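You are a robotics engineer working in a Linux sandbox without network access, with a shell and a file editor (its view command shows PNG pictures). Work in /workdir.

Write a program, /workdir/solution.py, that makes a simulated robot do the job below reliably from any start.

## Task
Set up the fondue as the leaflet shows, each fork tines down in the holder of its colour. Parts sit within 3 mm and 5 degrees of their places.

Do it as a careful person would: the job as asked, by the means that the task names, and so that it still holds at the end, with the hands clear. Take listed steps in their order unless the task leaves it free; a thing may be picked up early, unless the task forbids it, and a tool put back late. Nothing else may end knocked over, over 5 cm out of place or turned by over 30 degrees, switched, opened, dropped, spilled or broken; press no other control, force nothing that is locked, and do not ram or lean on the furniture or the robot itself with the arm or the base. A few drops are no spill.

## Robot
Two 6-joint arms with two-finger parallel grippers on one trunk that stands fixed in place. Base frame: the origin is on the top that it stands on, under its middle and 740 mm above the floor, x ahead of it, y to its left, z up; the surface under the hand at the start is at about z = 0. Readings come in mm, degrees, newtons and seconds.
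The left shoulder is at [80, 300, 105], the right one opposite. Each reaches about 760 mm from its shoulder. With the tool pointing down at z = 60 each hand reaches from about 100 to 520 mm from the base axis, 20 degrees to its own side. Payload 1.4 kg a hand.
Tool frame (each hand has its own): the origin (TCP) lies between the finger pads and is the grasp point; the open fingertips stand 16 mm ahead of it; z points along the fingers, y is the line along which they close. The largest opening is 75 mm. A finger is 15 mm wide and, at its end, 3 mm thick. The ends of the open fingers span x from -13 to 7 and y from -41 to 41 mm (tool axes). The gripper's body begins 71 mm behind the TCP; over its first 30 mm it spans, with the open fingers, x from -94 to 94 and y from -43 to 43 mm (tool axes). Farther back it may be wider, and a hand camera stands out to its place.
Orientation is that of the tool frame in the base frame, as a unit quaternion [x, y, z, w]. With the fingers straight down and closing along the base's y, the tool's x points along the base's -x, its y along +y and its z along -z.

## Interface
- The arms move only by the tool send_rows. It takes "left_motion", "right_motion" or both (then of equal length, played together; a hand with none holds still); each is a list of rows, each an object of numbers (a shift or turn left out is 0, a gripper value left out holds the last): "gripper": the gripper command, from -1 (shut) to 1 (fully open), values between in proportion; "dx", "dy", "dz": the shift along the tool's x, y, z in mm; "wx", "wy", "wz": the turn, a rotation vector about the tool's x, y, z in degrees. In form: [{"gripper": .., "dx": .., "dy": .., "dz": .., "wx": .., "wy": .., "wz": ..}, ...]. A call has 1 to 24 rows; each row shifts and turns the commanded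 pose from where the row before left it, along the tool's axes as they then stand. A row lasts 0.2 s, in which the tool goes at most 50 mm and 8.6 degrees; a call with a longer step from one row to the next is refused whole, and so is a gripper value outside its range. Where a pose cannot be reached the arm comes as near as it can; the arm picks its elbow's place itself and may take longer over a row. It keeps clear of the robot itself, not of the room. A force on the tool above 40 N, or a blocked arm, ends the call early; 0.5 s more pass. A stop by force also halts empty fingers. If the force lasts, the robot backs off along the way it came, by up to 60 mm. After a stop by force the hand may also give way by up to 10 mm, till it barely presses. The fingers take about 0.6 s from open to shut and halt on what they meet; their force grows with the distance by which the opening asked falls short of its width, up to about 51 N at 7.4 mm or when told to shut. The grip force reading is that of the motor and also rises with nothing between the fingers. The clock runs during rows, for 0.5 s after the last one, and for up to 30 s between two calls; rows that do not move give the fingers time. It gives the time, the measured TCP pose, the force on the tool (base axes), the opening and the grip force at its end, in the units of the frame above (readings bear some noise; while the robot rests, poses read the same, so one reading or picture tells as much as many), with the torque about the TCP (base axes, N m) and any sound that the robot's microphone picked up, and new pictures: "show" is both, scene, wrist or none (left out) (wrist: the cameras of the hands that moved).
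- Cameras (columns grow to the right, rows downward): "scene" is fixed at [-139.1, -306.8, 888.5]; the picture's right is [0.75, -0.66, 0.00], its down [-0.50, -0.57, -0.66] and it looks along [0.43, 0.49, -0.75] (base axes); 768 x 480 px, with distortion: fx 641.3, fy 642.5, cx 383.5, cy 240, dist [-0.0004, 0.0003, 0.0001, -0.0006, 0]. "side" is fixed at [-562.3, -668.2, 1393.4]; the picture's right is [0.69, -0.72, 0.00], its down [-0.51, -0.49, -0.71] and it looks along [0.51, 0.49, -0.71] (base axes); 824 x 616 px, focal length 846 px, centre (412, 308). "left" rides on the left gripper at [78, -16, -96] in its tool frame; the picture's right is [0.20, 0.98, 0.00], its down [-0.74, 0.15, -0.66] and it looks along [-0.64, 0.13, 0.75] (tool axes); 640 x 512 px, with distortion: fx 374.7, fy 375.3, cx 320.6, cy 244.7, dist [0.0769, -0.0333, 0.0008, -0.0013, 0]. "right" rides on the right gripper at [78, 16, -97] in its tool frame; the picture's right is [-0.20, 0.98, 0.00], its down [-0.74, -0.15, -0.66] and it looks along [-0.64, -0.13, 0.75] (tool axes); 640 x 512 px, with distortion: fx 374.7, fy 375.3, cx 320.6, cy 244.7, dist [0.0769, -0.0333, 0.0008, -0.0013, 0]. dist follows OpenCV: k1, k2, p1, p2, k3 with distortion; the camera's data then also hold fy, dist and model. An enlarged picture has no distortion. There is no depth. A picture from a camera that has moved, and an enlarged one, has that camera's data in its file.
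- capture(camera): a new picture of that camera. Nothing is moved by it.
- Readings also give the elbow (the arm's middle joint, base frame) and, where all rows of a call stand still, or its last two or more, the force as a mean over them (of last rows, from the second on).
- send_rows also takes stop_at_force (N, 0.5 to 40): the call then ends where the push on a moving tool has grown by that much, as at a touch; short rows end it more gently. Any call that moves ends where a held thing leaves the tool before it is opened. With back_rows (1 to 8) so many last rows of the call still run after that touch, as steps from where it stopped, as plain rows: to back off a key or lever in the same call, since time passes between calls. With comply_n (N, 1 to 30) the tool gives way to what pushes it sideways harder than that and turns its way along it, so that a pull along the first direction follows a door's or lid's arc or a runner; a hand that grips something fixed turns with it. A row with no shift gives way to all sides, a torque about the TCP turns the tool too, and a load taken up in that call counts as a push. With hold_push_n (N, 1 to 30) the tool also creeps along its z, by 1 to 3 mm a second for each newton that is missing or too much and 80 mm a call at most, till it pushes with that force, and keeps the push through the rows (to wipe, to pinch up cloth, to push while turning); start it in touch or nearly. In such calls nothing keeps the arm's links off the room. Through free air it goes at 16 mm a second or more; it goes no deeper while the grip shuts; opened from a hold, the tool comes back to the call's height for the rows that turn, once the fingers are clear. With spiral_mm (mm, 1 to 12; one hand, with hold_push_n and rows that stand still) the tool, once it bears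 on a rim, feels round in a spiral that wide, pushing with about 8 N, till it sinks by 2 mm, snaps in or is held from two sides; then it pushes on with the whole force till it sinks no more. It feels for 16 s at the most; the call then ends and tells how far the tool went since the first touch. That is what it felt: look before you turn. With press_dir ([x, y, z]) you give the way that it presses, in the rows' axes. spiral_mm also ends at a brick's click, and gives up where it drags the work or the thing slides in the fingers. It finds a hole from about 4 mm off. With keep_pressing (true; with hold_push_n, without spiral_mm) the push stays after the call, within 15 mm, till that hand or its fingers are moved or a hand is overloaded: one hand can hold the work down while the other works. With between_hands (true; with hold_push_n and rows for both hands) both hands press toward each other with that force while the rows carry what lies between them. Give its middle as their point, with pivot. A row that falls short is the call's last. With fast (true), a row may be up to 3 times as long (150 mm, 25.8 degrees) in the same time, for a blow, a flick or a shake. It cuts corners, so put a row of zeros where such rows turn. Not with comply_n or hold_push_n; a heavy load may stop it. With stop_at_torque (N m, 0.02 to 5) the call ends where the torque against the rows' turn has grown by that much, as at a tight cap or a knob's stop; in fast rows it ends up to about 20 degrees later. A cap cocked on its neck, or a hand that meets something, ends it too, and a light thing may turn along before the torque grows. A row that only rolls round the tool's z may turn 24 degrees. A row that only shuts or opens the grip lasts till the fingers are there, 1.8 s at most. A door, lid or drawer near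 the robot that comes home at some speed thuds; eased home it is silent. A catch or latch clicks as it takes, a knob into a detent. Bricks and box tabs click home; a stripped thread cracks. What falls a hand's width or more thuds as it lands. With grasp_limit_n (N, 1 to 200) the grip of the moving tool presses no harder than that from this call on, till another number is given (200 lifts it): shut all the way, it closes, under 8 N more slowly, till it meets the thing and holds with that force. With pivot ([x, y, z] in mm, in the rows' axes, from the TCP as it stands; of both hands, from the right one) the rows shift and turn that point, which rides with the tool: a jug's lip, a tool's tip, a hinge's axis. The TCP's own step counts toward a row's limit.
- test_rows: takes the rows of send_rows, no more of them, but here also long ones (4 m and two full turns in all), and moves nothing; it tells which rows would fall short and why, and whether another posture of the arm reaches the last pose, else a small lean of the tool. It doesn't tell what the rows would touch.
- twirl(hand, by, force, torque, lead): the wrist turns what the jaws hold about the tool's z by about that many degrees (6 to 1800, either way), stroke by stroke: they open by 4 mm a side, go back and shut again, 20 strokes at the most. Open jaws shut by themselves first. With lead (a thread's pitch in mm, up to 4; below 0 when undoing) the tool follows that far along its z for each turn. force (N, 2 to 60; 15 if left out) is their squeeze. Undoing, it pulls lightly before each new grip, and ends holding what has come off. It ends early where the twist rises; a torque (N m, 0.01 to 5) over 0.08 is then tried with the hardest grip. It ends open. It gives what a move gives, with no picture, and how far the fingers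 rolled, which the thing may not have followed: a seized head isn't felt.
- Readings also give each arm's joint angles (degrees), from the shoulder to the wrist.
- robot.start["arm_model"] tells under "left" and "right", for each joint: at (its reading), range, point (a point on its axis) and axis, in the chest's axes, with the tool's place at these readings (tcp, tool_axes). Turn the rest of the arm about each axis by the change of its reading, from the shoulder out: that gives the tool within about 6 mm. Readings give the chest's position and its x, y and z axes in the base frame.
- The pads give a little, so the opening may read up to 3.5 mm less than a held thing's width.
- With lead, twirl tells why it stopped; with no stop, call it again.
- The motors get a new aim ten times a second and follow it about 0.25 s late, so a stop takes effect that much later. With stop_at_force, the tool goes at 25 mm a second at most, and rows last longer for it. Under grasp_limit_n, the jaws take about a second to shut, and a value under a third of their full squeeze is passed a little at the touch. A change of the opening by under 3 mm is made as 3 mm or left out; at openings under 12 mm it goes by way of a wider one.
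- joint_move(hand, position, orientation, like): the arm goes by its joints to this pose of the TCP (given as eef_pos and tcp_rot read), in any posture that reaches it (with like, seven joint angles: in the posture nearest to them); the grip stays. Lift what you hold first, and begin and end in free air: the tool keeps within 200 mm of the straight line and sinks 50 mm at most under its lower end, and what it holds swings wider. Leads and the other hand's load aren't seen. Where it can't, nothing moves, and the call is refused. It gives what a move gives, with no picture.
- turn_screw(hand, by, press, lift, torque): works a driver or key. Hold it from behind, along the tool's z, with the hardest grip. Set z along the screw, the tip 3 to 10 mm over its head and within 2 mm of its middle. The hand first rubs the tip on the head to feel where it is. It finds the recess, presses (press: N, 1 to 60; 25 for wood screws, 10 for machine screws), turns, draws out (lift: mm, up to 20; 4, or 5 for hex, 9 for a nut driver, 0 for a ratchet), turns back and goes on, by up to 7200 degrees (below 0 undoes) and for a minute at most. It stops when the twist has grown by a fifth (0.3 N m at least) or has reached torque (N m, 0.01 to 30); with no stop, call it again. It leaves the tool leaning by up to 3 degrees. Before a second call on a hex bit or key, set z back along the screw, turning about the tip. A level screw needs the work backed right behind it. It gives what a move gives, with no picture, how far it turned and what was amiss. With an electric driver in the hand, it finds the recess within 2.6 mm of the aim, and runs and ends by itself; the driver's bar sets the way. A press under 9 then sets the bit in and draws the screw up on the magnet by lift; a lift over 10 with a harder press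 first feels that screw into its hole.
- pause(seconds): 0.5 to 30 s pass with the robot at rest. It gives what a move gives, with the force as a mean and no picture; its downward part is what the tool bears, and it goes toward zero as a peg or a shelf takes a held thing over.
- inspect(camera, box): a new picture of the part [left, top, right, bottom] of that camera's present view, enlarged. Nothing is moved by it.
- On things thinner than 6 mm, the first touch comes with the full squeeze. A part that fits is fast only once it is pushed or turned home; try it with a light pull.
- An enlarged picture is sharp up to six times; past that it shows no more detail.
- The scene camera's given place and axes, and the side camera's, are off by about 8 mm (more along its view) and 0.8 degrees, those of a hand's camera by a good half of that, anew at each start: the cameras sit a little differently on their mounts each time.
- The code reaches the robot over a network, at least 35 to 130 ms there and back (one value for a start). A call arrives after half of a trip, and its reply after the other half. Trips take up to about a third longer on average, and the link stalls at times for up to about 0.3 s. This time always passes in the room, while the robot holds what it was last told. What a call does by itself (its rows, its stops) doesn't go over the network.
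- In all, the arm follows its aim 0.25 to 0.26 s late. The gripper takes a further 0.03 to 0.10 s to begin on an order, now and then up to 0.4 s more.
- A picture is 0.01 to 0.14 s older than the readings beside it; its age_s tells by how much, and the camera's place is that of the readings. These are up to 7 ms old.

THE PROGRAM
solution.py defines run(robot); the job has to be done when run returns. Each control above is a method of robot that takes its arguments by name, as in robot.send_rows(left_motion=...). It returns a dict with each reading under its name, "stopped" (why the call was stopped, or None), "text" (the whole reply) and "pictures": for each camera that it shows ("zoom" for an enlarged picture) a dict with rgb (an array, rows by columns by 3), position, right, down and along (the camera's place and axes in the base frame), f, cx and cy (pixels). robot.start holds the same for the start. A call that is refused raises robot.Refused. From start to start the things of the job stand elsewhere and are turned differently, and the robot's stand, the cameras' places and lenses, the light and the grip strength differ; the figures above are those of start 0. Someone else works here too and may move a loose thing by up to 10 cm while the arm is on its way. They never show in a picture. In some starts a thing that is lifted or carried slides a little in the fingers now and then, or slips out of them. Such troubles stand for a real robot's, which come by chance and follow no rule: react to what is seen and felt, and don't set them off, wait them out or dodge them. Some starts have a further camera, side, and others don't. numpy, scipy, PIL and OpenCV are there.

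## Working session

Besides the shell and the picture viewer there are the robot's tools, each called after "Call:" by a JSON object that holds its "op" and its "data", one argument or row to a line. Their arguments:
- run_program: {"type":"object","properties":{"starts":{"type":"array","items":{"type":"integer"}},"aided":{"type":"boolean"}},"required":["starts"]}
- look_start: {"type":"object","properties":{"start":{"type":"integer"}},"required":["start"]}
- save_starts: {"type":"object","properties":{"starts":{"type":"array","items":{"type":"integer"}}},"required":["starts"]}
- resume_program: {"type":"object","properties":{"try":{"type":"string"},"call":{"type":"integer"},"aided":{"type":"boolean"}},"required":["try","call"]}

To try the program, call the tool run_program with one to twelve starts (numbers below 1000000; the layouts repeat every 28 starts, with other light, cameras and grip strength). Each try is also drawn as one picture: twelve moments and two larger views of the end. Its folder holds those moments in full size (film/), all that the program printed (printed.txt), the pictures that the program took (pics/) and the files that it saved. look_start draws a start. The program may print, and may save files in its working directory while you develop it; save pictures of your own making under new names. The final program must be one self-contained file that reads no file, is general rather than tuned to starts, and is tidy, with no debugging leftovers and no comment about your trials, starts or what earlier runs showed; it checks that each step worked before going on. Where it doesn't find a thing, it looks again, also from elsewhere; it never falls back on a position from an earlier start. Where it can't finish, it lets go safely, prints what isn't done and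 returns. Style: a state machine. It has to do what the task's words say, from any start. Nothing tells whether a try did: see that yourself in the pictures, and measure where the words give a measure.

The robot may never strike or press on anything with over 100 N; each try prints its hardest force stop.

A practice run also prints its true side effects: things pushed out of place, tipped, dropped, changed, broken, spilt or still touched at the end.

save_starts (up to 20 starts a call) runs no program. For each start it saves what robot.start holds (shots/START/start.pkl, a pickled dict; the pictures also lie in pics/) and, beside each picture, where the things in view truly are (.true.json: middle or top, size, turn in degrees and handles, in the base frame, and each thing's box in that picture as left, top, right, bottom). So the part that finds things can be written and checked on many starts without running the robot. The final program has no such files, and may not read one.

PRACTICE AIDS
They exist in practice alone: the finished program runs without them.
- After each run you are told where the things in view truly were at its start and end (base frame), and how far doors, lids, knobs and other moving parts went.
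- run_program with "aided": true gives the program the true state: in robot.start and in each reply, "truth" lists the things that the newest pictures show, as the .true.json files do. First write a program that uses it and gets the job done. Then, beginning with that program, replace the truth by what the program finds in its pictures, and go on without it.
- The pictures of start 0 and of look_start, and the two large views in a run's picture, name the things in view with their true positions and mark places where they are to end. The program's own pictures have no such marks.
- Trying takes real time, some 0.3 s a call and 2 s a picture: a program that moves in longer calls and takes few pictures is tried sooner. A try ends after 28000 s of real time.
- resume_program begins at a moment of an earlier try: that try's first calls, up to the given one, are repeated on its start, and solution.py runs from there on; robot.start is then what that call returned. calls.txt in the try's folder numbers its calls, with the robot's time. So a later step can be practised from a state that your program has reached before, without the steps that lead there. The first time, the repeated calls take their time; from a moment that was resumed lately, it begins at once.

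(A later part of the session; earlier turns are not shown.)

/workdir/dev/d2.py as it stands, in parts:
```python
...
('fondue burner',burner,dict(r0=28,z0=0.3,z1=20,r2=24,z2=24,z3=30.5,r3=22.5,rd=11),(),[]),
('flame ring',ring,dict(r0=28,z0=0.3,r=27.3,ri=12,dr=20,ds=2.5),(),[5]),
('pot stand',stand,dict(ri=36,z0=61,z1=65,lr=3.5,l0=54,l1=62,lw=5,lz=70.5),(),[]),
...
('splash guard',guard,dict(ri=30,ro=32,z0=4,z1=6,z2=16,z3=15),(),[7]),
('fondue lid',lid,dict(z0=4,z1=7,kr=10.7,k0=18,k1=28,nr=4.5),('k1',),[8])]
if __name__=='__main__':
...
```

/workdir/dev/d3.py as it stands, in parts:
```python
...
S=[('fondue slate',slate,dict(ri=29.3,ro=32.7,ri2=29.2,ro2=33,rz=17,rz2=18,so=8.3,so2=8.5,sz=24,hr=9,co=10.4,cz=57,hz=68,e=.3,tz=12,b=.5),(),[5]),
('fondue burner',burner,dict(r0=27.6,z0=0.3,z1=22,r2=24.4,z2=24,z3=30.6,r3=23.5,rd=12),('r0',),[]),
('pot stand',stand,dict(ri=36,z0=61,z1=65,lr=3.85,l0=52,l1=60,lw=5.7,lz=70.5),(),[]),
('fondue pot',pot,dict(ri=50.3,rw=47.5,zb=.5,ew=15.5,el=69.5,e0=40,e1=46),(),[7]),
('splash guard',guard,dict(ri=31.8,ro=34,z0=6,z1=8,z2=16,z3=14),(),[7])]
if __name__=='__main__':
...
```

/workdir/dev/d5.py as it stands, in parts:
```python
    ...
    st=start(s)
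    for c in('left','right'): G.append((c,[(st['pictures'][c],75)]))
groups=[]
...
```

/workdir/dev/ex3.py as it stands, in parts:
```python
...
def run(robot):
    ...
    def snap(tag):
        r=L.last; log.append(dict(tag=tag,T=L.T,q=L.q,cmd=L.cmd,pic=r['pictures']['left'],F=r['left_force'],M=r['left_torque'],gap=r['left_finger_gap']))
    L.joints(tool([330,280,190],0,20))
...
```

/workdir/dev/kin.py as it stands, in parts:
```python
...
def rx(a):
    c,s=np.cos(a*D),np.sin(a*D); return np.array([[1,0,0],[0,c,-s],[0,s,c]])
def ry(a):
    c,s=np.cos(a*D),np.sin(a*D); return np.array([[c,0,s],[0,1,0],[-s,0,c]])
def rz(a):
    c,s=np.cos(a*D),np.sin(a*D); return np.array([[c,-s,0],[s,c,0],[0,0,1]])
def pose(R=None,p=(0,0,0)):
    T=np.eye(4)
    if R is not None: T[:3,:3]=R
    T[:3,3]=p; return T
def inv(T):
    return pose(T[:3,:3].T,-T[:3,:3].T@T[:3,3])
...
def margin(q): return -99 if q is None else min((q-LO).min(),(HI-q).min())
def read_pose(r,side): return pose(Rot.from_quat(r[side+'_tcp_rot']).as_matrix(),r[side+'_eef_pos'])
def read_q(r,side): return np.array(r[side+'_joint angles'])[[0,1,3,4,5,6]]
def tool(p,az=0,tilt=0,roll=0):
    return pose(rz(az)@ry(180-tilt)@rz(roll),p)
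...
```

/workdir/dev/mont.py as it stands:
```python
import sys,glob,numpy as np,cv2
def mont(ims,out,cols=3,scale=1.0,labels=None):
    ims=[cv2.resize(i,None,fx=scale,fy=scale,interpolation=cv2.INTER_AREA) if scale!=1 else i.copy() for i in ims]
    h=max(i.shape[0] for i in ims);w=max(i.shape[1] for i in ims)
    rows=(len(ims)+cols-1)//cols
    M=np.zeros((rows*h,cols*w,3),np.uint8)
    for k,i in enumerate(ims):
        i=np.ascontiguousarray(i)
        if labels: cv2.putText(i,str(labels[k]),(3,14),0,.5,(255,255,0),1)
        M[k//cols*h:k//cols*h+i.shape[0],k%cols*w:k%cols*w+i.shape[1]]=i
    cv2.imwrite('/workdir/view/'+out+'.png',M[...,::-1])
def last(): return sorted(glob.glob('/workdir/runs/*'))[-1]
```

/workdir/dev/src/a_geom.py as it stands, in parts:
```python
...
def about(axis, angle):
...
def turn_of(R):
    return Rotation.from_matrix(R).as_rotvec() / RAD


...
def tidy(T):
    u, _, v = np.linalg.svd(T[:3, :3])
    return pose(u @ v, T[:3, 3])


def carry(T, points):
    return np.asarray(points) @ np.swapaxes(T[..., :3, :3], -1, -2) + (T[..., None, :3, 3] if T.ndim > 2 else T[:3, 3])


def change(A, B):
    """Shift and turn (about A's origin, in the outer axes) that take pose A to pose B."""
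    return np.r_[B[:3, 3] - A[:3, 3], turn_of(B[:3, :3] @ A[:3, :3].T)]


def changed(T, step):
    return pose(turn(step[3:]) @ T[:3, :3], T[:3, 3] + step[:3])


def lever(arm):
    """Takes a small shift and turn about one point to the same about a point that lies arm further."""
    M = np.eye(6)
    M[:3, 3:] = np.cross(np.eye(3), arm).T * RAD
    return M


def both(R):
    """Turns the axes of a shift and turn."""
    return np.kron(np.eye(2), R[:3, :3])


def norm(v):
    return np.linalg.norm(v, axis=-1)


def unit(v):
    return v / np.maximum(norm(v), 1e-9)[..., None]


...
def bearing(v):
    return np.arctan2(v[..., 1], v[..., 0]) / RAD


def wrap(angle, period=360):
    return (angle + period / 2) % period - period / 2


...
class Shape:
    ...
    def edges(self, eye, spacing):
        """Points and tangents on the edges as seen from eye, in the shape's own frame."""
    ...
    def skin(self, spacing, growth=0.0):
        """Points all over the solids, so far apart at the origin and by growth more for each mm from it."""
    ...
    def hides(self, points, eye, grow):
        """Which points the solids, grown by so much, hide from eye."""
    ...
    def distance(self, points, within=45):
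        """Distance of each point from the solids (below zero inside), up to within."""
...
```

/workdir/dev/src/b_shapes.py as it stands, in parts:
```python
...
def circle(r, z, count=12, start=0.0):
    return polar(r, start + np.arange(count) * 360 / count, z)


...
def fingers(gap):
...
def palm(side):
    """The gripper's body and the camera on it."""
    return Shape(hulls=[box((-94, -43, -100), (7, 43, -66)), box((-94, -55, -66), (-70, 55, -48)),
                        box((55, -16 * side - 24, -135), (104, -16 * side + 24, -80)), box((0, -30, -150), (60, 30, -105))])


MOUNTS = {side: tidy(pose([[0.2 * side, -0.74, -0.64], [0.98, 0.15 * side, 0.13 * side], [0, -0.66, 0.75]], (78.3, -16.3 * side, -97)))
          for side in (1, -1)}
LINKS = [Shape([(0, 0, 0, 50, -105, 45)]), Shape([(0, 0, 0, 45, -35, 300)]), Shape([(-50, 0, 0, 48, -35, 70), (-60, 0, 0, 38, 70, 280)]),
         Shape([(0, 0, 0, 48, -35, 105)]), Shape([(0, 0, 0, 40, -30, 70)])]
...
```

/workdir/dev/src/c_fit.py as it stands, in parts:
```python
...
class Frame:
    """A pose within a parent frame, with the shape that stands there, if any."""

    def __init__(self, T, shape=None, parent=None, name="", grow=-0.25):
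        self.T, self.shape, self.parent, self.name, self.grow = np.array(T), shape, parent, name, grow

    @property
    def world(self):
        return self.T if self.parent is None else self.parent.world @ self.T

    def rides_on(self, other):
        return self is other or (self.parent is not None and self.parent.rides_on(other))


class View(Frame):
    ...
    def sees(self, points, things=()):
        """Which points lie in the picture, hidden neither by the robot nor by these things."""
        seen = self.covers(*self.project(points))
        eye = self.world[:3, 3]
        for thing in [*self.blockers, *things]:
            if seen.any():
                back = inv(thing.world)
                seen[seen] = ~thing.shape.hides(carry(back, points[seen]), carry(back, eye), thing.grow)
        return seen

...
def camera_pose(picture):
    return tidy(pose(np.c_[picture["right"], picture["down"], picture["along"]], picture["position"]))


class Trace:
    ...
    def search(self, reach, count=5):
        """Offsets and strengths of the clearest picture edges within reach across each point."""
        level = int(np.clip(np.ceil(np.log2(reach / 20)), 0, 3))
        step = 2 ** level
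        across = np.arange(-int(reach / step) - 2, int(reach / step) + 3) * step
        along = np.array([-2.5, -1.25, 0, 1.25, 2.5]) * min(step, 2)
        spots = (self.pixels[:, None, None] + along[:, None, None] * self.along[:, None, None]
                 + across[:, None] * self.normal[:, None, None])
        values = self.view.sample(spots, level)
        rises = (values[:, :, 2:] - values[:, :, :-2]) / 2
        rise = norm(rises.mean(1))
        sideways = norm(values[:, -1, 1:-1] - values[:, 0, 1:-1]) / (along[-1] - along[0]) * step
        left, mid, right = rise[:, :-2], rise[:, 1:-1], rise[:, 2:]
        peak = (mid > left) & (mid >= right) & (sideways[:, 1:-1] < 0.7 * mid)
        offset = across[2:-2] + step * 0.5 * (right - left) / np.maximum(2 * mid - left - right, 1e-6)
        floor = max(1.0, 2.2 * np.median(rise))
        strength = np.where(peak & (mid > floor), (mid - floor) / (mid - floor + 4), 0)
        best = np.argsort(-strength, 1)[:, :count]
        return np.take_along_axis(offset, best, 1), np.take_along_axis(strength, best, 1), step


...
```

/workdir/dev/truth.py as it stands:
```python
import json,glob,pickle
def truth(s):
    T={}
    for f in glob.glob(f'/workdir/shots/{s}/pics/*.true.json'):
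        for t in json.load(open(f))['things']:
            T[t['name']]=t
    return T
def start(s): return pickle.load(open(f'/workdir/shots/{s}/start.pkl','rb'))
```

```bash
cd /workdir/dev; python - <<'EOF'
s=open('src/b_shapes.py').read()
i=s.index('MOUNTS ='); j=s.index('LINKS =')
open('src/b_shapes.py','w').write(s[:i]+s[j:])
EOF
cat > src/c_belief.py <<'EOF'
# ---------------------------------------------------------------- what is believed: a tree of frames and a Kalman filter

class Frame:
    """A pose within a parent frame, with the shape that stands there, if any."""

    def __init__(self, T=np.eye(4), parent=None, shape=None, grow=-0.25):
        self.T, self.parent, self.shape, self.grow = np.array(T), parent, shape, grow
        self.slots = np.zeros(0, int)

    @property
    def world(self):
        return self.T if self.parent is None else self.parent.world @ self.T

    def lineage(self):
        return [self] + (self.parent.lineage() if self.parent else [])

    def slopes(self):
        """How each of the frame's unknowns shifts and turns it, in its parent's axes."""
        return np.eye(6)

    def correct(self, step):
        self.T = changed(self.T, step)


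class Belief:
    """The joint covariance of the errors of all frames that are not known exactly."""

    def __init__(self):
        self.frames, self.cov = [], np.zeros((0, 0))

    def add(self, frame, sigmas):
        frame.slots = len(self.cov) + np.arange(len(sigmas))
        self.frames.append(frame)
        self.cov = np.pad(self.cov, (0, len(sigmas)))
        self.loosen(frame.slots, sigmas)
        return frame

    def loosen(self, slots, doubt, keep=1.0):
        """Keeps this share of the errors in these slots and adds new ones (sigmas or a covariance)."""
        self.cov[slots] *= np.reshape(keep, (-1, 1))
        self.cov[:, slots] *= keep
        self.cov[np.ix_(slots, slots)] += doubt if np.ndim(doubt) == 2 else np.diag(np.square(doubt))

    def link(self, thing, base):
        """How the unknowns shift and turn a thing against a base frame, in the room's axes."""
        H, origin = np.zeros((6, len(self.cov))), thing.world[:3, 3]
        for sign, end in ((1, thing), (-1, base)):
            for frame in end.lineage() if end else []:
                if len(frame.slots):
                    axes = both(frame.parent.world) if frame.parent else np.eye(6)
                    H[:, frame.slots] += sign * lever(origin - frame.world[:3, 3]) @ axes @ frame.slopes()
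        return H

    def doubt(self, thing, base=None):
        H = self.link(thing, base)
        return H @ self.cov @ H.T

    def hand_over(self, thing, parent, doubt):
        """Makes a thing ride on another frame, with some new doubt (a covariance in the room's axes)."""
        back = inv(parent.world) if parent else np.eye(4)
        H = both(back) @ self.link(thing, parent)
        self.cov[thing.slots] = H @ self.cov
        self.cov[:, thing.slots] = self.cov @ H.T
        thing.T, thing.parent = back @ thing.world, parent
        self.loosen(thing.slots, both(back) @ doubt @ both(back).T)

    def learn(self, fit):
        H, eye = self.link(fit.thing, fit.view), np.eye(6)
        size = np.repeat([norm(fit.step[:3]), norm(fit.step[3:])], 3)
        damping = np.linalg.inv(eye + fit.information @ np.diag(MODEL_ERROR ** 2 + (0.03 * size) ** 2))
        information = damping @ fit.information
        gain = self.cov @ H.T @ np.linalg.inv(eye + information @ H @ self.cov @ H.T)
        step = gain @ damping @ (fit.information + fit.firmness) @ fit.step
        self.cov = self.cov - gain @ information @ H @ self.cov
        self.cov = (self.cov + self.cov.T) / 2
        for frame in self.frames:
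            frame.correct(step[frame.slots])


MODEL_ERROR = np.array([0.15, 0.15, 0.15, 0.12, 0.12, 0.12])
EOF
cat > src/d_see.py <<'EOF'
# ---------------------------------------------------------------- pictures, and fitting shapes to their edges

def camera_pose(picture):
    return tidy(pose(np.c_[picture["right"], picture["down"], picture["along"]], picture["position"]))


class View(Frame):
    """A picture, taken by a camera's frame among the robot's parts that block its sight."""

    def __init__(self, picture, camera, blockers):
        super().__init__(parent=camera)
        eye = self.world[:3, 3]
        self.blockers = [b for b in blockers if b.shape.distance(carry(inv(b.world), [eye]))[0] > 5]
        self.rgb = picture["rgb"]
        self.f = np.array([picture["f"], picture.get("fy", picture["f"])])
        self.centre = np.array([picture["cx"], picture["cy"]])
        self.dist = picture.get("dist", np.zeros(5))
        self.size = np.array(self.rgb.shape[1::-1])
        self.levels = [cv2.GaussianBlur(np.sqrt(self.rgb.astype(np.float32) + 4) * 16, (0, 0), 0.7)]
        for _ in range(3):
            self.levels.append(cv2.pyrDown(self.levels[-1]))
        self.layers = {}

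    def project(self, points):
        """Pixels and depths of points in the room."""
        local = carry(inv(self.world), points)
        depth = local[..., 2]
        a, b = (np.clip(local[..., i] / np.maximum(depth, 1), -1.2, 1.2) for i in (0, 1))
        k1, k2, p1, p2, _ = self.dist
        r = a * a + b * b
        gain = 1 + k1 * r + k2 * r * r
        bent = np.stack([a * gain + 2 * p1 * a * b + p2 * (r + 2 * a * a), b * gain + 2 * p2 * a * b + p1 * (r + 2 * b * b)], -1)
        return bent * self.f + self.centre, depth

    def sees(self, points, things=()):
        """Which points lie in the picture, hidden neither by the robot nor by these things."""
        pixels, depth = self.project(points)
        seen = (depth > 20) & (pixels > 3).all(-1) & (pixels < self.size - 4).all(-1)
        eye = self.world[:3, 3]
        for thing in [*self.blockers, *things]:
            T, reach = thing.world, thing.shape.radius + 5
            rays, middle = points[seen] - eye, carry(T, thing.shape.middle) - eye
            share = np.clip(rays @ middle / (rays * rays).sum(1), 0, 1)
            passing = norm(rays * share[:, None] - middle) < reach
            if passing.any():
                passing[passing] = thing.shape.hides(carry(inv(T), rays[passing] + eye), carry(inv(T), eye), thing.grow)
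                seen[seen] = ~passing
        return seen

    def sample(self, pixels, level=0):
        flat = (pixels.reshape(-1, pixels.shape[-2], 2) / 2 ** level).astype(np.float32)
        values = cv2.remap(self.levels[level], flat, None, cv2.INTER_LINEAR, borderMode=cv2.BORDER_REPLICATE)
        return values.reshape(*pixels.shape[:-1], 3)


class Trace:
    """The visible edge points of a thing in a view."""

    def __init__(self, view, thing, others, spacing=6):
        T, eye = thing.world, view.world[:3, 3]
        scale = norm(carry(T, thing.shape.middle) - eye) / view.f[0]
        points, tangents = thing.shape.edges(carry(inv(T), eye), max(spacing * scale, 1.0))
        points, tangents = carry(T, points), tangents @ T[:3, :3].T
        keep = view.sees(points, others) & (np.abs((unit(points - eye) * tangents).sum(1)) < 0.985)
        self.view, self.keep, self.points = view, keep, points[keep]
        self.pixels = view.project(self.points)[0]
        self.along = unit(view.project(self.points + 0.1 * tangents[keep])[0] - self.pixels)
        self.normal = self.along[:, ::-1] * (1, -1)
        pull = ((view.project(self.points + 0.1 * np.eye(3)[:, None])[0] - self.pixels) * self.normal).sum(2).T / 0.1
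        self.slopes = np.c_[pull, np.cross(self.points - T[:3, 3], pull) * RAD]     # pixels for each mm and degree

    def search(self, reach, count=5):
        """Offsets and strengths of the clearest picture edges within reach across each point."""
        level = int(np.clip(np.ceil(np.log2(reach / 20)), 0, 3))
        step = 2 ** level
        across = np.arange(-int(reach / step) - 2, int(reach / step) + 3) * step
        along = np.array([-2.5, -1.25, 0, 1.25, 2.5]) * min(step, 2)
        spots = (self.pixels[:, None, None] + along[:, None, None] * self.along[:, None, None]
                 + across[:, None] * self.normal[:, None, None])
        values = self.view.sample(spots, level)
        rise = norm(((values[:, :, 2:] - values[:, :, :-2]) / 2).mean(1))
        sideways = norm(values[:, -1, 1:-1] - values[:, 0, 1:-1]) / (along[-1] - along[0]) * step
        left, mid, right = rise[:, :-2], rise[:, 1:-1], rise[:, 2:]
        peak = (mid > left) & (mid >= right) & (sideways[:, 1:-1] < 0.7 * mid)
        offset = across[2:-2] + step * 0.5 * (right - left) / np.maximum(2 * mid - left - right, 1e-6)
        above = np.maximum(mid - np.clip(2.2 * np.percentile(rise, 25), 1.0, 4.0), 0)
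        strength = peak * above / (above + 4)
        best = np.argsort(-strength, 1)[:, :count]
        return np.take_along_axis(offset, best, 1), np.take_along_axis(strength, best, 1), step


class Fit:
    """The step (with a prior covariance, sought over spread) that lays a thing's edges on those in a view."""

    POINT_SHARE = 0.2       # neighbouring edge points err alike, so each counts for only so much
    STRAY = 0.08            # the weight of the chance that a point has no edge in the picture

    def __init__(self, view, thing, others, prior, spread=None, starts=24):
        self.view, self.thing, self.others = view, thing, others
        self.firmness, self.information = np.linalg.inv(prior + 1e-6 * np.eye(6)), np.zeros((6, 6))
        self.step, self.share, self.count, self.gain = np.zeros(6), 0.0, 0, 0.0
        spread = prior if spread is None else np.linalg.inv(self.firmness + np.diag(np.power(spread, -2.0)))
        for _ in range(6):
            reach = self.improve(spread, starts)
            if reach <= 5:
                break
            spread, starts = spread / 9 + (reach > 12) * self.cov * 8 / 9, max(1, starts // 3)
        if reach:
            self.improve(self.cov, 1)

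    @property
    def cov(self):
        return np.linalg.inv(self.firmness + self.information)

    @property
    def placed(self):
        return Frame(changed(self.thing.world, self.step), shape=self.thing.shape)

    def improve(self, spread, starts):
        placed = self.placed
        trace = Trace(self.view, placed, [placed, *self.others])
        self.count = len(trace.points)
        if self.count < 8:
            self.share = 0.0
            return 0
        J = trace.slopes
        reach = np.clip(2.5 * np.percentile(np.sqrt(((J @ spread) * J).sum(1)), 80), 4, 150)
        offsets, strengths, fine = trace.search(reach)
        steps = np.random.default_rng(0).normal(size=(starts, 6)) @ np.linalg.cholesky(spread + 1e-9 * np.eye(6)).T
        steps[0] = 0
        squares = (J[:, :, None] * J[:, None, :]).reshape(len(J), -1)
        for width in np.r_[np.geomspace(max(reach / 4, fine), 0.8 * fine, 8), [0.8 * fine] * 3]:
            miss = (offsets - (steps @ J.T)[:, :, None]) / width
            match = strengths * np.exp(-0.5 * np.minimum(miss * miss, 60))
            total = match.sum(2) + self.STRAY
            weight = self.POINT_SHARE * match / total[:, :, None] / width ** 2
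            information = (weight.sum(2) @ squares).reshape(starts, 6, 6)
            pull = (weight * offsets).sum(2) @ J - self.firmness @ self.step
            steps = np.linalg.solve(information + self.firmness, pull[:, :, None])[:, :, 0]
        moved = steps + self.step
        gain = self.POINT_SHARE * np.log(total / self.STRAY).sum(1) - 0.5 * ((moved @ self.firmness) * moved).sum(1)
        best = gain.argmax()
        self.step = change(self.thing.world, changed(placed.world, steps[best]))
        self.information, self.gain, self.share = information[best], gain[best], (total[best] > 2 * self.STRAY).mean()
        return reach
EOF
cat > src/f_arm.py <<'EOF'
# ---------------------------------------------------------------- the arms

UPPER_ARM, FOREARM, FOREARM_BEND, WRIST_LINK, HAND_LENGTH, HAND_OFFSET = 264.0, 245.0, 60.0, 74.0, 166.6, 44.0
LOWEST, HIGHEST = np.array([-140, -88, 2, -88, -88, -118]), np.array([140, 118, 175, 88, 88, 118])
JOINT_AXES = (2, 1, 1, 1, 0, 2)
LINK_WEIGHTS = ((0, (0, 0, 0)), (14, (0, 0, 132)), (10, (-55, 0, 122)), (4.7, (0, 0, 50)), (4, (0, 0, 40)), (8, (4, 0, 72)))
FULL_GAP = 75.0


def link_poses(q):
    """Poses of the six links and of the tool against the arm's foot."""
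    q, T, poses = np.asarray(q), np.eye(4), []
    steps = (0, 0, 0), (20, 0, 0), (0, 0, UPPER_ARM), (-FOREARM_BEND, 0, FOREARM), (0, 0, WRIST_LINK), (0, 0, 0)
    for i, (step, axis) in enumerate(zip(steps, JOINT_AXES)):
        T = T @ at(*step) @ about(axis, q[..., i])
        poses.append(T)
    return [*poses, T @ at(HAND_OFFSET, 0, HAND_LENGTH)]


def joint_angles(T):
    """The joint angles for tool poses against the arm's foot; the elbow's is 0 where they are out of reach."""
    wrist = (T @ at(-HAND_OFFSET, 0, -HAND_LENGTH))[..., :3, 3]
    swing = bearing(wrist)
    R = rz(-swing) @ T
    yaw = -np.arcsin(np.clip(R[..., 1, 2], -1, 1)) / RAD
    pitch = wrap(np.arctan2(R[..., 0, 2], R[..., 2, 2]) / RAD - 150) + 150
    roll = bearing((rx(-yaw) @ ry(-pitch) @ R)[..., 0])
    out = norm(wrist[..., :2]) - 20 - WRIST_LINK * np.sin(pitch * RAD)
    up = wrist[..., 2] - WRIST_LINK * np.cos(pitch * RAD)
    forearm = np.hypot(FOREARM, FOREARM_BEND)
    fold = (out ** 2 + up ** 2 - UPPER_ARM ** 2 - forearm ** 2) / (2 * UPPER_ARM * forearm)
    bend = np.arccos(np.clip(fold, -1, 1))
    shoulder = (np.arctan2(out, up) - np.arctan2(forearm * np.sin(bend), UPPER_ARM + forearm * np.cos(bend))) / RAD
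    elbow = (bend + np.arctan2(FOREARM_BEND, FOREARM)) / RAD * (np.abs(fold) < 0.93)
    return np.stack([swing, shoulder, elbow, pitch - shoulder - elbow, yaw, roll], -1)


class Tool(Frame):
    """Where a hand truly is. Each joint differs from its reading by an offset, a bend under load, backlash and play."""

    OFFSET, BEND, LASH, PLAY, LOAD = (slice(i, min(i + 6, 25)) for i in range(0, 25, 6))
    PLAY_SIGMAS = np.array([0.06, 0.05, 0.05, 0.08, 0.08, 0.08])
    SIGMAS = np.r_[1.2, 1.2, 1.5, 2.2, 2.2, 2.2, 0, 0.04, 0.05, 0.25, 0.6, 0, [0.04] * 6, PLAY_SIGMAS, 0]

    def __init__(self, foot, read):
        super().__init__(parent=foot)
        self.values = np.zeros(25)
        self.values[self.BEND], self.values[self.LASH] = (0, 0.03, 0.04, 0.4, 1.2, 0), (-0.11, -0.01, 0, -0.02, -0.07, -0.03)
        self.read, self.heading, self.load_place = read, np.zeros(6), np.zeros(3)
        self.correct(0)

    def torques(self, q):
        """Gravity's torques on the joints (N m): from the arm itself, and from each newton of a load."""
        poses = link_poses(q)
        origins, axes = (np.array([T[:3, k] for T, k in zip(poses, columns)]) for columns in ([3] * 6, JOINT_AXES))
        places = np.array([carry(T, place) for T, (_, place) in zip(poses, LINK_WEIGHTS)] + [carry(poses[6], self.load_place)])
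        each = (np.cross(places[:, None] - origins, -UP) * axes).sum(2) / 1000
        return np.array([weight for weight, _ in LINK_WEIGHTS]) @ np.tril(each[:6]), each[6]

    def errors(self, q):
        own, load = self.torques(q)
        v = self.values
        return v[self.OFFSET] + v[self.BEND] * (own + v[self.LOAD] * load) + v[self.LASH] * self.heading + v[self.PLAY]

    def correct(self, step):
        self.values += step
        self.q = self.read + self.errors(self.read)
        self.poses = link_poses(self.q)
        self.T = self.poses[6]

    def slopes(self):
        J = np.array([np.r_[np.cross(T[:3, k], self.T[:3, 3] - T[:3, 3]) * RAD, T[:3, k]] for T, k in zip(self.poses, JOINT_AXES)]).T
        own, load = self.torques(self.read)
        return np.c_[J, J * (own + self.values[self.LOAD] * load), J * self.heading, J, J @ (self.values[self.BEND] * load)]

    def follow(self, read, belief):
        moved, self.read = read - self.read, read
        self.heading = np.clip(self.heading + moved / 0.1, -1, 1)
        keep = np.exp(-np.sqrt(norm(moved) / 10))
        self.values[self.PLAY] *= keep
        belief.loosen(self.slots[self.PLAY], self.PLAY_SIGMAS * np.sqrt(1 - keep ** 2), keep)
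        self.correct(0)

    def bear(self, weight, place, belief):
        self.values[self.LOAD], self.load_place = weight, place
        belief.loosen(self.slots[self.LOAD], [weight / 2], 0)
        self.correct(0)


class Stopped(Exception):
    """The robot ended a move early."""


class Arm:
    def __init__(self, robot, belief, name):
        self.robot, self.belief, self.name = robot, belief, name
        self.side = 1 if name == "left" else -1
        self.drawn_foot = at(60, 300 * self.side, 104.8)
        self.foot = belief.add(Frame(self.drawn_foot), (2, 2, 4, 0.7, 0.9, 0.2))
        self.command = self.read_pose(robot.start)
        self.tool = belief.add(Tool(self.foot, joint_angles(inv(self.drawn_foot) @ self.command)), Tool.SIGMAS)
        mount = inv(self.command) @ camera_pose(robot.start["pictures"][name])
        self.camera = belief.add(Frame(mount, self.tool), (4, 3, 5.5, 0.35, 0.35, 0.35))
        self.fingers, self.palm = Frame(parent=self.tool, grow=1.0), Frame(parent=self.tool, shape=palm(self.side))
        self.palm_skin, self.held, self.trim = self.palm.shape.skin(3, 0.2), None, np.zeros(6)
        self.note(robot.start)

    def read_pose(self, reply):
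        return pose(Rotation.from_quat(reply[self.name + "_tcp_rot"]).as_matrix(), reply[self.name + "_eef_pos"])

    def note(self, reply):
        self.tool.follow(joint_angles(inv(self.drawn_foot) @ self.read_pose(reply)), self.belief)
        self.gap, self.force = reply[self.name + "_finger_gap"], np.array(reply[self.name + "_force"])
        self.fingers.shape = fingers(self.gap)

    def links(self):
        return [Frame(T, self.foot, shape) for T, shape in zip(self.tool.poses, LINKS)]

    def parts(self):
        return [self.fingers, self.palm, *self.links()]

    def angles(self, poses):
        return joint_angles(inv(self.foot.world) @ poses)

    def leeway(self, q):
        """Degrees to the nearest joint limit."""
        read = q - self.tool.errors(self.tool.read)
        return np.minimum(read - LOWEST, HIGHEST - read).min(-1)

    def send(self, path, gap=None, **options):
        """Moves through these true joint angles, one row each."""
        commands = self.drawn_foot @ link_poses([q - self.tool.errors(q - self.tool.errors(q)) for q in path])[6]
        return self.play(commands, gap, **options)

    def play(self, commands, gap=None, **options):
        for first in range(0, len(commands), 24):
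            rows = []
            for command in commands[first:first + 24]:
                step, self.command = inv(self.command) @ command, command
                rows.append(dict(zip(("dx", "dy", "dz", "wx", "wy", "wz"), np.r_[step[:3, 3], turn_of(step[:3, :3])].tolist())))
                if gap is not None:
                    rows[-1]["gripper"] = float(np.clip(2 * gap / FULL_GAP - 1, -1, 1))
            reply = self.robot.send_rows(**{self.name + "_motion": rows}, **options)
            self.note(reply)
            if reply["stopped"]:
                self.command, self.trim = self.read_pose(reply), np.zeros(6)
                raise Stopped(reply["stopped"])
        return reply

    def rest(self, rows=1, gap=None, **options):
        return self.play([self.command] * rows, gap, **options)

    def aimed(self):
        """The true joint angles that the present command asks for."""
        read = joint_angles(inv(self.drawn_foot) @ self.command)
        return read + self.tool.errors(read)

    def swing(self, stops, speed=1.0, gap=None, **options):
        """Moves the joints evenly to each of these true angles in turn, easing in and out."""
        path, start = [], self.aimed()
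        for stop in stops:
            for count in itertools.count(1):
                shares = np.arange(count + 1) / count
                leg = start + np.outer(0.3 * shares + 0.35 * (1 - np.cos(np.pi * shares)), stop - start)
                T = link_poses(leg)[6]
                steps = inv(T[:-1]) @ T[1:]
                if norm(steps[:, :3, 3]).max() < 44 * speed and norm(turn_of(steps[:, :3, :3])).max() < 8 * speed:
                    break
            path, start = [*path, *leg[1:]], stop
        self.trim = np.zeros(6)
        return self.send(path, gap, **options)

    def slide(self, goal, pace=6.0, **options):
        """Moves the tool straight to a true pose, by so many mm in each row."""
        start = self.foot.world @ link_poses(self.aimed())[6]
        way = change(start, changed(goal, self.trim))
        count = int(max(norm(way[:3]) / pace, norm(way[3:]) / min(pace / 2, 6))) + 1
        return self.send(self.angles(np.array([changed(start, way * (i + 1) / count) for i in range(count)])), **options)
EOF
cat > build.py <<'EOF'
import glob
def source(): return '\n\n'.join(open(f).read() for f in sorted(glob.glob('/workdir/dev/src/*.py')))
if __name__=='__main__': open('/workdir/dev/full.py','w').write(source())
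EOF
python build.py; python - <<'EOF'
from full import *
from truth import *
import kin
np.set_printoptions(precision=2,suppress=True,linewidth=200)
class R: pass
for s in (0,1,5):
    r=R(); r.start=start(s); b=Belief()
    for n in('left','right'):
        a=Arm(r,b,n); print(a.tool.read,kin.read_q(r.start,n),a.tool.errors(a.tool.read),change(a.command,a.tool.world))
t=a.tool; J=t.slopes(); T0=t.T.copy(); t.correct(np.eye(25)[4]*.01); print(J[:,4],change(T0,t.T)/.01, t.torques(t.read))
EOF
```

```text
Traceback (most recent call last):
  File "<stdin>", line 9, in <module>
  File "/workdir/dev/full.py", line 848, in __init__
    self.tool = belief.add(Tool(self.foot, joint_angles(inv(self.drawn_foot) @ self.command)), Tool.SIGMAS)
                           ~~~~^^^^^^^^^^^^^^^^^^^^^^^^^^^^^^^^^^^^^^^^^^^^^^^^^^^^^^^^^^^^^^
  File "/workdir/dev/full.py", line 793, in __init__
    super().__init__(parent=foot)
    ~~~~~~~~~~~~~~~~^^^^^^^^^^^^^
TypeError: Frame.__init__() missing 1 required positional argument: 'T'
```

```bash
cd /workdir/dev; rm src/c_fit.py; python build.py; python - <<'EOF'
from full import *
from truth import *
import kin
np.set_printoptions(precision=2,suppress=True,linewidth=200)
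class R: pass
for s in (0,1,5):
    r=R(); r.start=start(s); b=Belief()
    for n in('left','right'):
        a=Arm(r,b,n); print(a.tool.read,kin.read_q(r.start,n),a.tool.errors(a.tool.read),change(a.command,a.tool.world))
t=a.tool; J=t.slopes(); T0=t.T.copy(); t.correct(np.eye(25)[4]*.01); print(J[:,4],change(T0,t.T)/.01, t.torques(t.read))
for s in range(28):
    st=start(s); print(s,st['left_eef_pos'],st['right_eef_pos'],st['pictures']['scene']['position'],'side' in st['pictures'],st['chest position'])
EOF
```

```text
[-0.21 24.86 72.89 81.9   0.46 -0.67] [ 0.2 24.8 73.1 81.7 89.5  0.7] [ 0.    0.28  0.22 -0.01 -0.01  0.  ] [-0.67  0.02 -2.33  0.01  0.49  0.  ]
[ 0.21 24.84 72.77 81.82 -0.45  0.67] [ 0.3 24.8 72.9 81.7 89.6  0.7] [ 0.    0.28  0.22 -0.01  0.01  0.  ] [-0.68 -0.02 -2.34 -0.01  0.49 -0.  ]
[-0.3  24.66 76.67 78.33  0.57 -0.76] [ 0.3 24.6 76.9 78.1 89.4  0.7] [ 0.    0.28  0.22 -0.01 -0.01  0.  ] [-0.81  0.03 -2.34  0.01  0.49  0.  ]
[ 0.34  4.11 98.96 76.58 -0.45  0.91] [ 0.3  4.1 99.1 76.5 89.5  0.8] [ 0.    0.18  0.22 -0.01  0.01  0.  ] [-0.8  -0.03 -1.54 -0.01  0.4  -0.  ]
[-0.22 24.85 72.6  82.78  0.57 -0.8 ] [ 0.2 24.8 72.8 82.6 89.4  0.8] [ 0.    0.28  0.22 -0.02 -0.01  0.  ] [-0.62  0.03 -2.31  0.01  0.48 -0.  ]
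[12.15 24.54 73.14 81.89 -0.38 11.58] [12.2 24.5 73.3 81.7 89.7 11.5] [ 0.    0.27  0.22 -0.01  0.01  0.  ] [-0.65 -0.18 -2.33 -0.12  0.47 -0.  ]
[ 0.61 -2.84 -0.17 -0.98 -0.21  0.  ] [ 0.61 -2.84 -0.17 -0.98 -0.21  0.  ] (array([ 0.  ,  9.15,  5.45, -0.02,  0.01, -0.  ]), array([ 0.  ,  0.32,  0.21, -0.04,  0.01, -0.  ]))
0 [399.3, 296.9, 129.9] [400.1, -296.9, 130.4] [-139.1 -306.8  888.5] True [-0.0, 0.1, 104.8]
1 [399.6, 296.0, 114.6] [308.6, -296.5, 130.3] [-210.  1470.  1230.7] True [-0.0, 0.0, 105.0]
2 [400.0, 296.5, 130.2] [399.3, -296.9, 130.9] [-284.1 -205.   709.2] True [0.0, -0.0, 105.0]
3 [399.9, 296.3, 111.3] [399.4, -296.9, 131.0] [804.  571.9 834.2] True [0.2, 0.1, 104.8]
4 [399.5, 296.6, 130.4] [399.8, -296.4, 130.8] [-290.  -273.  1196.6] True [-0.0, -0.1, 105.1]
5 [396.7, 296.4, 131.7] [389.5, -218.9, 130.8] [-493.3 -647.3  773.8] True [0.3, 0.1, 105.0]
6 [399.5, 297.4, 116.9] [399.4, -297.0, 130.4] [ 174.2  873.3 1261.7] True [-0.1, 0.1, 104.9]
7 [399.6, 296.7, 128.6] [389.9, -218.4, 130.8] [-416.4 -163.6  733.4] True [-0.1, -0.0, 105.0]
8 [399.6, 296.6, 134.0] [389.2, -219.1, 130.6] [  38.8 -369.9  916.2] True [-0.2, -0.0, 105.2]
9 [399.6, 296.2, 114.4] [399.8, -296.3, 130.9] [-108.3 -353.9  807.5] True [0.1, 0.2, 105.0]
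10 [187.0, 625.4, 117.2] [388.9, -218.8, 130.7] [231.6 883.3 932. ] True [0.1, 0.1, 104.9]
11 [399.1, 296.4, 134.8] [389.0, -219.0, 130.8] [-142.7 -188.   870. ] True [-0.1, 0.1, 104.9]
12 [399.8, 296.3, 130.2] [399.0, -296.8, 130.7] [ 283.2 1047.5 1114.4] True [-0.1, -0.1, 104.8]
13 [399.4, 296.6, 120.1] [389.8, -218.9, 130.9] [ -56.2 1139.1 1559. ] True [0.2, -0.0, 105.0]
14 [399.7, 296.8, 134.7] [389.7, -218.3, 130.9] [-151.4 -297.4  803.9] True [-0.2, 0.1, 104.9]
15 [399.3, 296.2, 130.0] [399.3, -296.9, 130.6] [-927.4 -503.9  964.5] True [-0.1, -0.2, 105.0]
16 [399.9, 296.3, 113.0] [400.0, -296.7, 130.5] [-328.8 -256.6  648.7] True [0.0, 0.0, 104.8]
17 [221.4, 504.9, 137.7] [398.9, -297.2, 130.9] [-214.  -212.3  825.5] True [0.1, 0.0, 105.1]
18 [399.4, 296.7, 130.7] [399.4, -297.1, 130.3] [-166.4 -431.4  695.4] True [-0.0, -0.1, 105.1]
19 [399.1, 296.8, 120.2] [390.0, -218.5, 130.8] [-106.7 -189.2  859.9] True [-0.2, -0.1, 105.0]
20 [399.1, 296.5, 136.0] [389.4, -218.8, 131.0] [ 105.5  941.9 1211.8] True [0.0, 0.0, 105.2]
21 [399.6, 296.6, 130.4] [399.8, -296.9, 130.6] [-1006.7  -495.8  1060.5] True [-0.1, 0.2, 104.9]
22 [399.5, 296.1, 129.7] [388.8, -219.0, 130.6] [-780.4 -652.3 1231.5] True [-0.0, 0.0, 105.1]
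23 [399.3, 296.7, 130.1] [389.8, -219.1, 130.7] [-913.5 -464.9 1161.2] True [-0.1, 0.1, 104.9]
24 [399.6, 296.7, 116.4] [399.4, -296.8, 130.9] [-122.4 -247.9  920.9] True [-0.1, 0.1, 105.1]
25 [399.6, 296.7, 122.5] [399.7, -296.9, 130.9] [-266.9 -285.8  701.7] True [0.0, -0.0, 105.1]
26 [399.5, 296.9, 130.5] [399.2, -296.5, 130.5] [-182.6 -315.4  691.7] True [-0.1, 0.0, 105.0]
27 [399.6, 296.3, 130.7] [399.0, -297.0, 131.0] [-312.1 -374.2 1113.6] True [0.1, -0.0, 104.9]
```

```bash
cd /workdir/dev; python - <<'EOF'
from truth import *
import numpy as np,cv2
from mont import mont
for s in (0,1,10):
    T=truth(s); print(s,[(k,v['centre'],v['size'],v['yaw']) for k,v in T.items() if not('fondue' in k or k in('flame ring','pot stand','splash guard'))])
ims=[]
for s in range(28):
    T=truth(s); im=np.full((380,250,3),255,np.uint8)
    P=lambda x,y:(int(x/4+20),int((850-y)/4.4))
    for k,v in T.items():
        a=np.radians(v['yaw']); w,h=v['size'][:2]
        if 'fork' in k: w,h=12,157
        c=np.array([[-w,-h],[w,-h],[w,h],[-w,h]])/2@np.array([[np.cos(a),np.sin(a)],[-np.sin(a),np.cos(a)]])+v['centre'][:2]
        col={'fondue pot':(200,0,0),'fondue lid':(255,0,255),'splash guard':(0,150,150),'pot stand':(0,0,0),'flame ring':(200,160,0),'fondue burner':(0,0,255),'coffee mill':(255,120,0)}.get(k,(120,120,120))
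        cv2.polylines(im,[np.array([P(*p) for p in c])],True,col,1)
    for y in(300,-300): cv2.circle(im,P(60,y),10,(0,150,0),-1)
    cv2.putText(im,str(s),(3,30),0,.7,(0,0,0),2); ims.append(im)
mont(ims,'a',7)
EOF
```

```text
0 [('new cone', [288.0, -286.0, 17.0], [34.0, 34.0, 33.0], -90.0), ('crank nut', [236.0, -406.0, 125.0], [27.0, 27.0, 20.0], -90.0), ('bridge bar', [236.0, -406.0, 93.0], [134.0, 18.0, 18.0], -90.0), ('leaflet', [448.0, -497.0, 133.0], [420.0, 193.0, 265.0], -110.0), ('coffee mill', [236.0, -406.0, 63.0], [134.0, 130.0, 125.0], -90.0)]
1 [('crank nut', [236.0, -206.0, 125.0], [27.0, 27.0, 20.0], -90.0), ('bridge bar', [236.0, -206.0, 93.0], [134.0, 18.0, 18.0], -90.0), ('leaflet', [444.0, -296.0, 133.0], [420.0, 193.0, 265.0], -109.0), ('mill crank', [196.0, -206.0, 121.0], [97.0, 25.0, 40.0], -180.0), ('coffee mill', [236.0, -206.0, 63.0], [134.0, 130.0, 125.0], -90.0)]
10 [('leaflet', [494.0, -246.0, 133.0], [420.0, 193.0, 265.0], -109.0), ('crank nut', [286.0, -156.0, 125.0], [27.0, 27.0, 20.0], -90.0), ('bridge bar', [286.0, -156.0, 93.0], [134.0, 18.0, 18.0], -90.0), ('coffee mill', [286.0, -156.0, 63.0], [134.0, 130.0, 125.0], -90.0), ('mill crank', [246.0, -156.0, 121.0], [97.0, 25.0, 40.0], -180.0)]
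```

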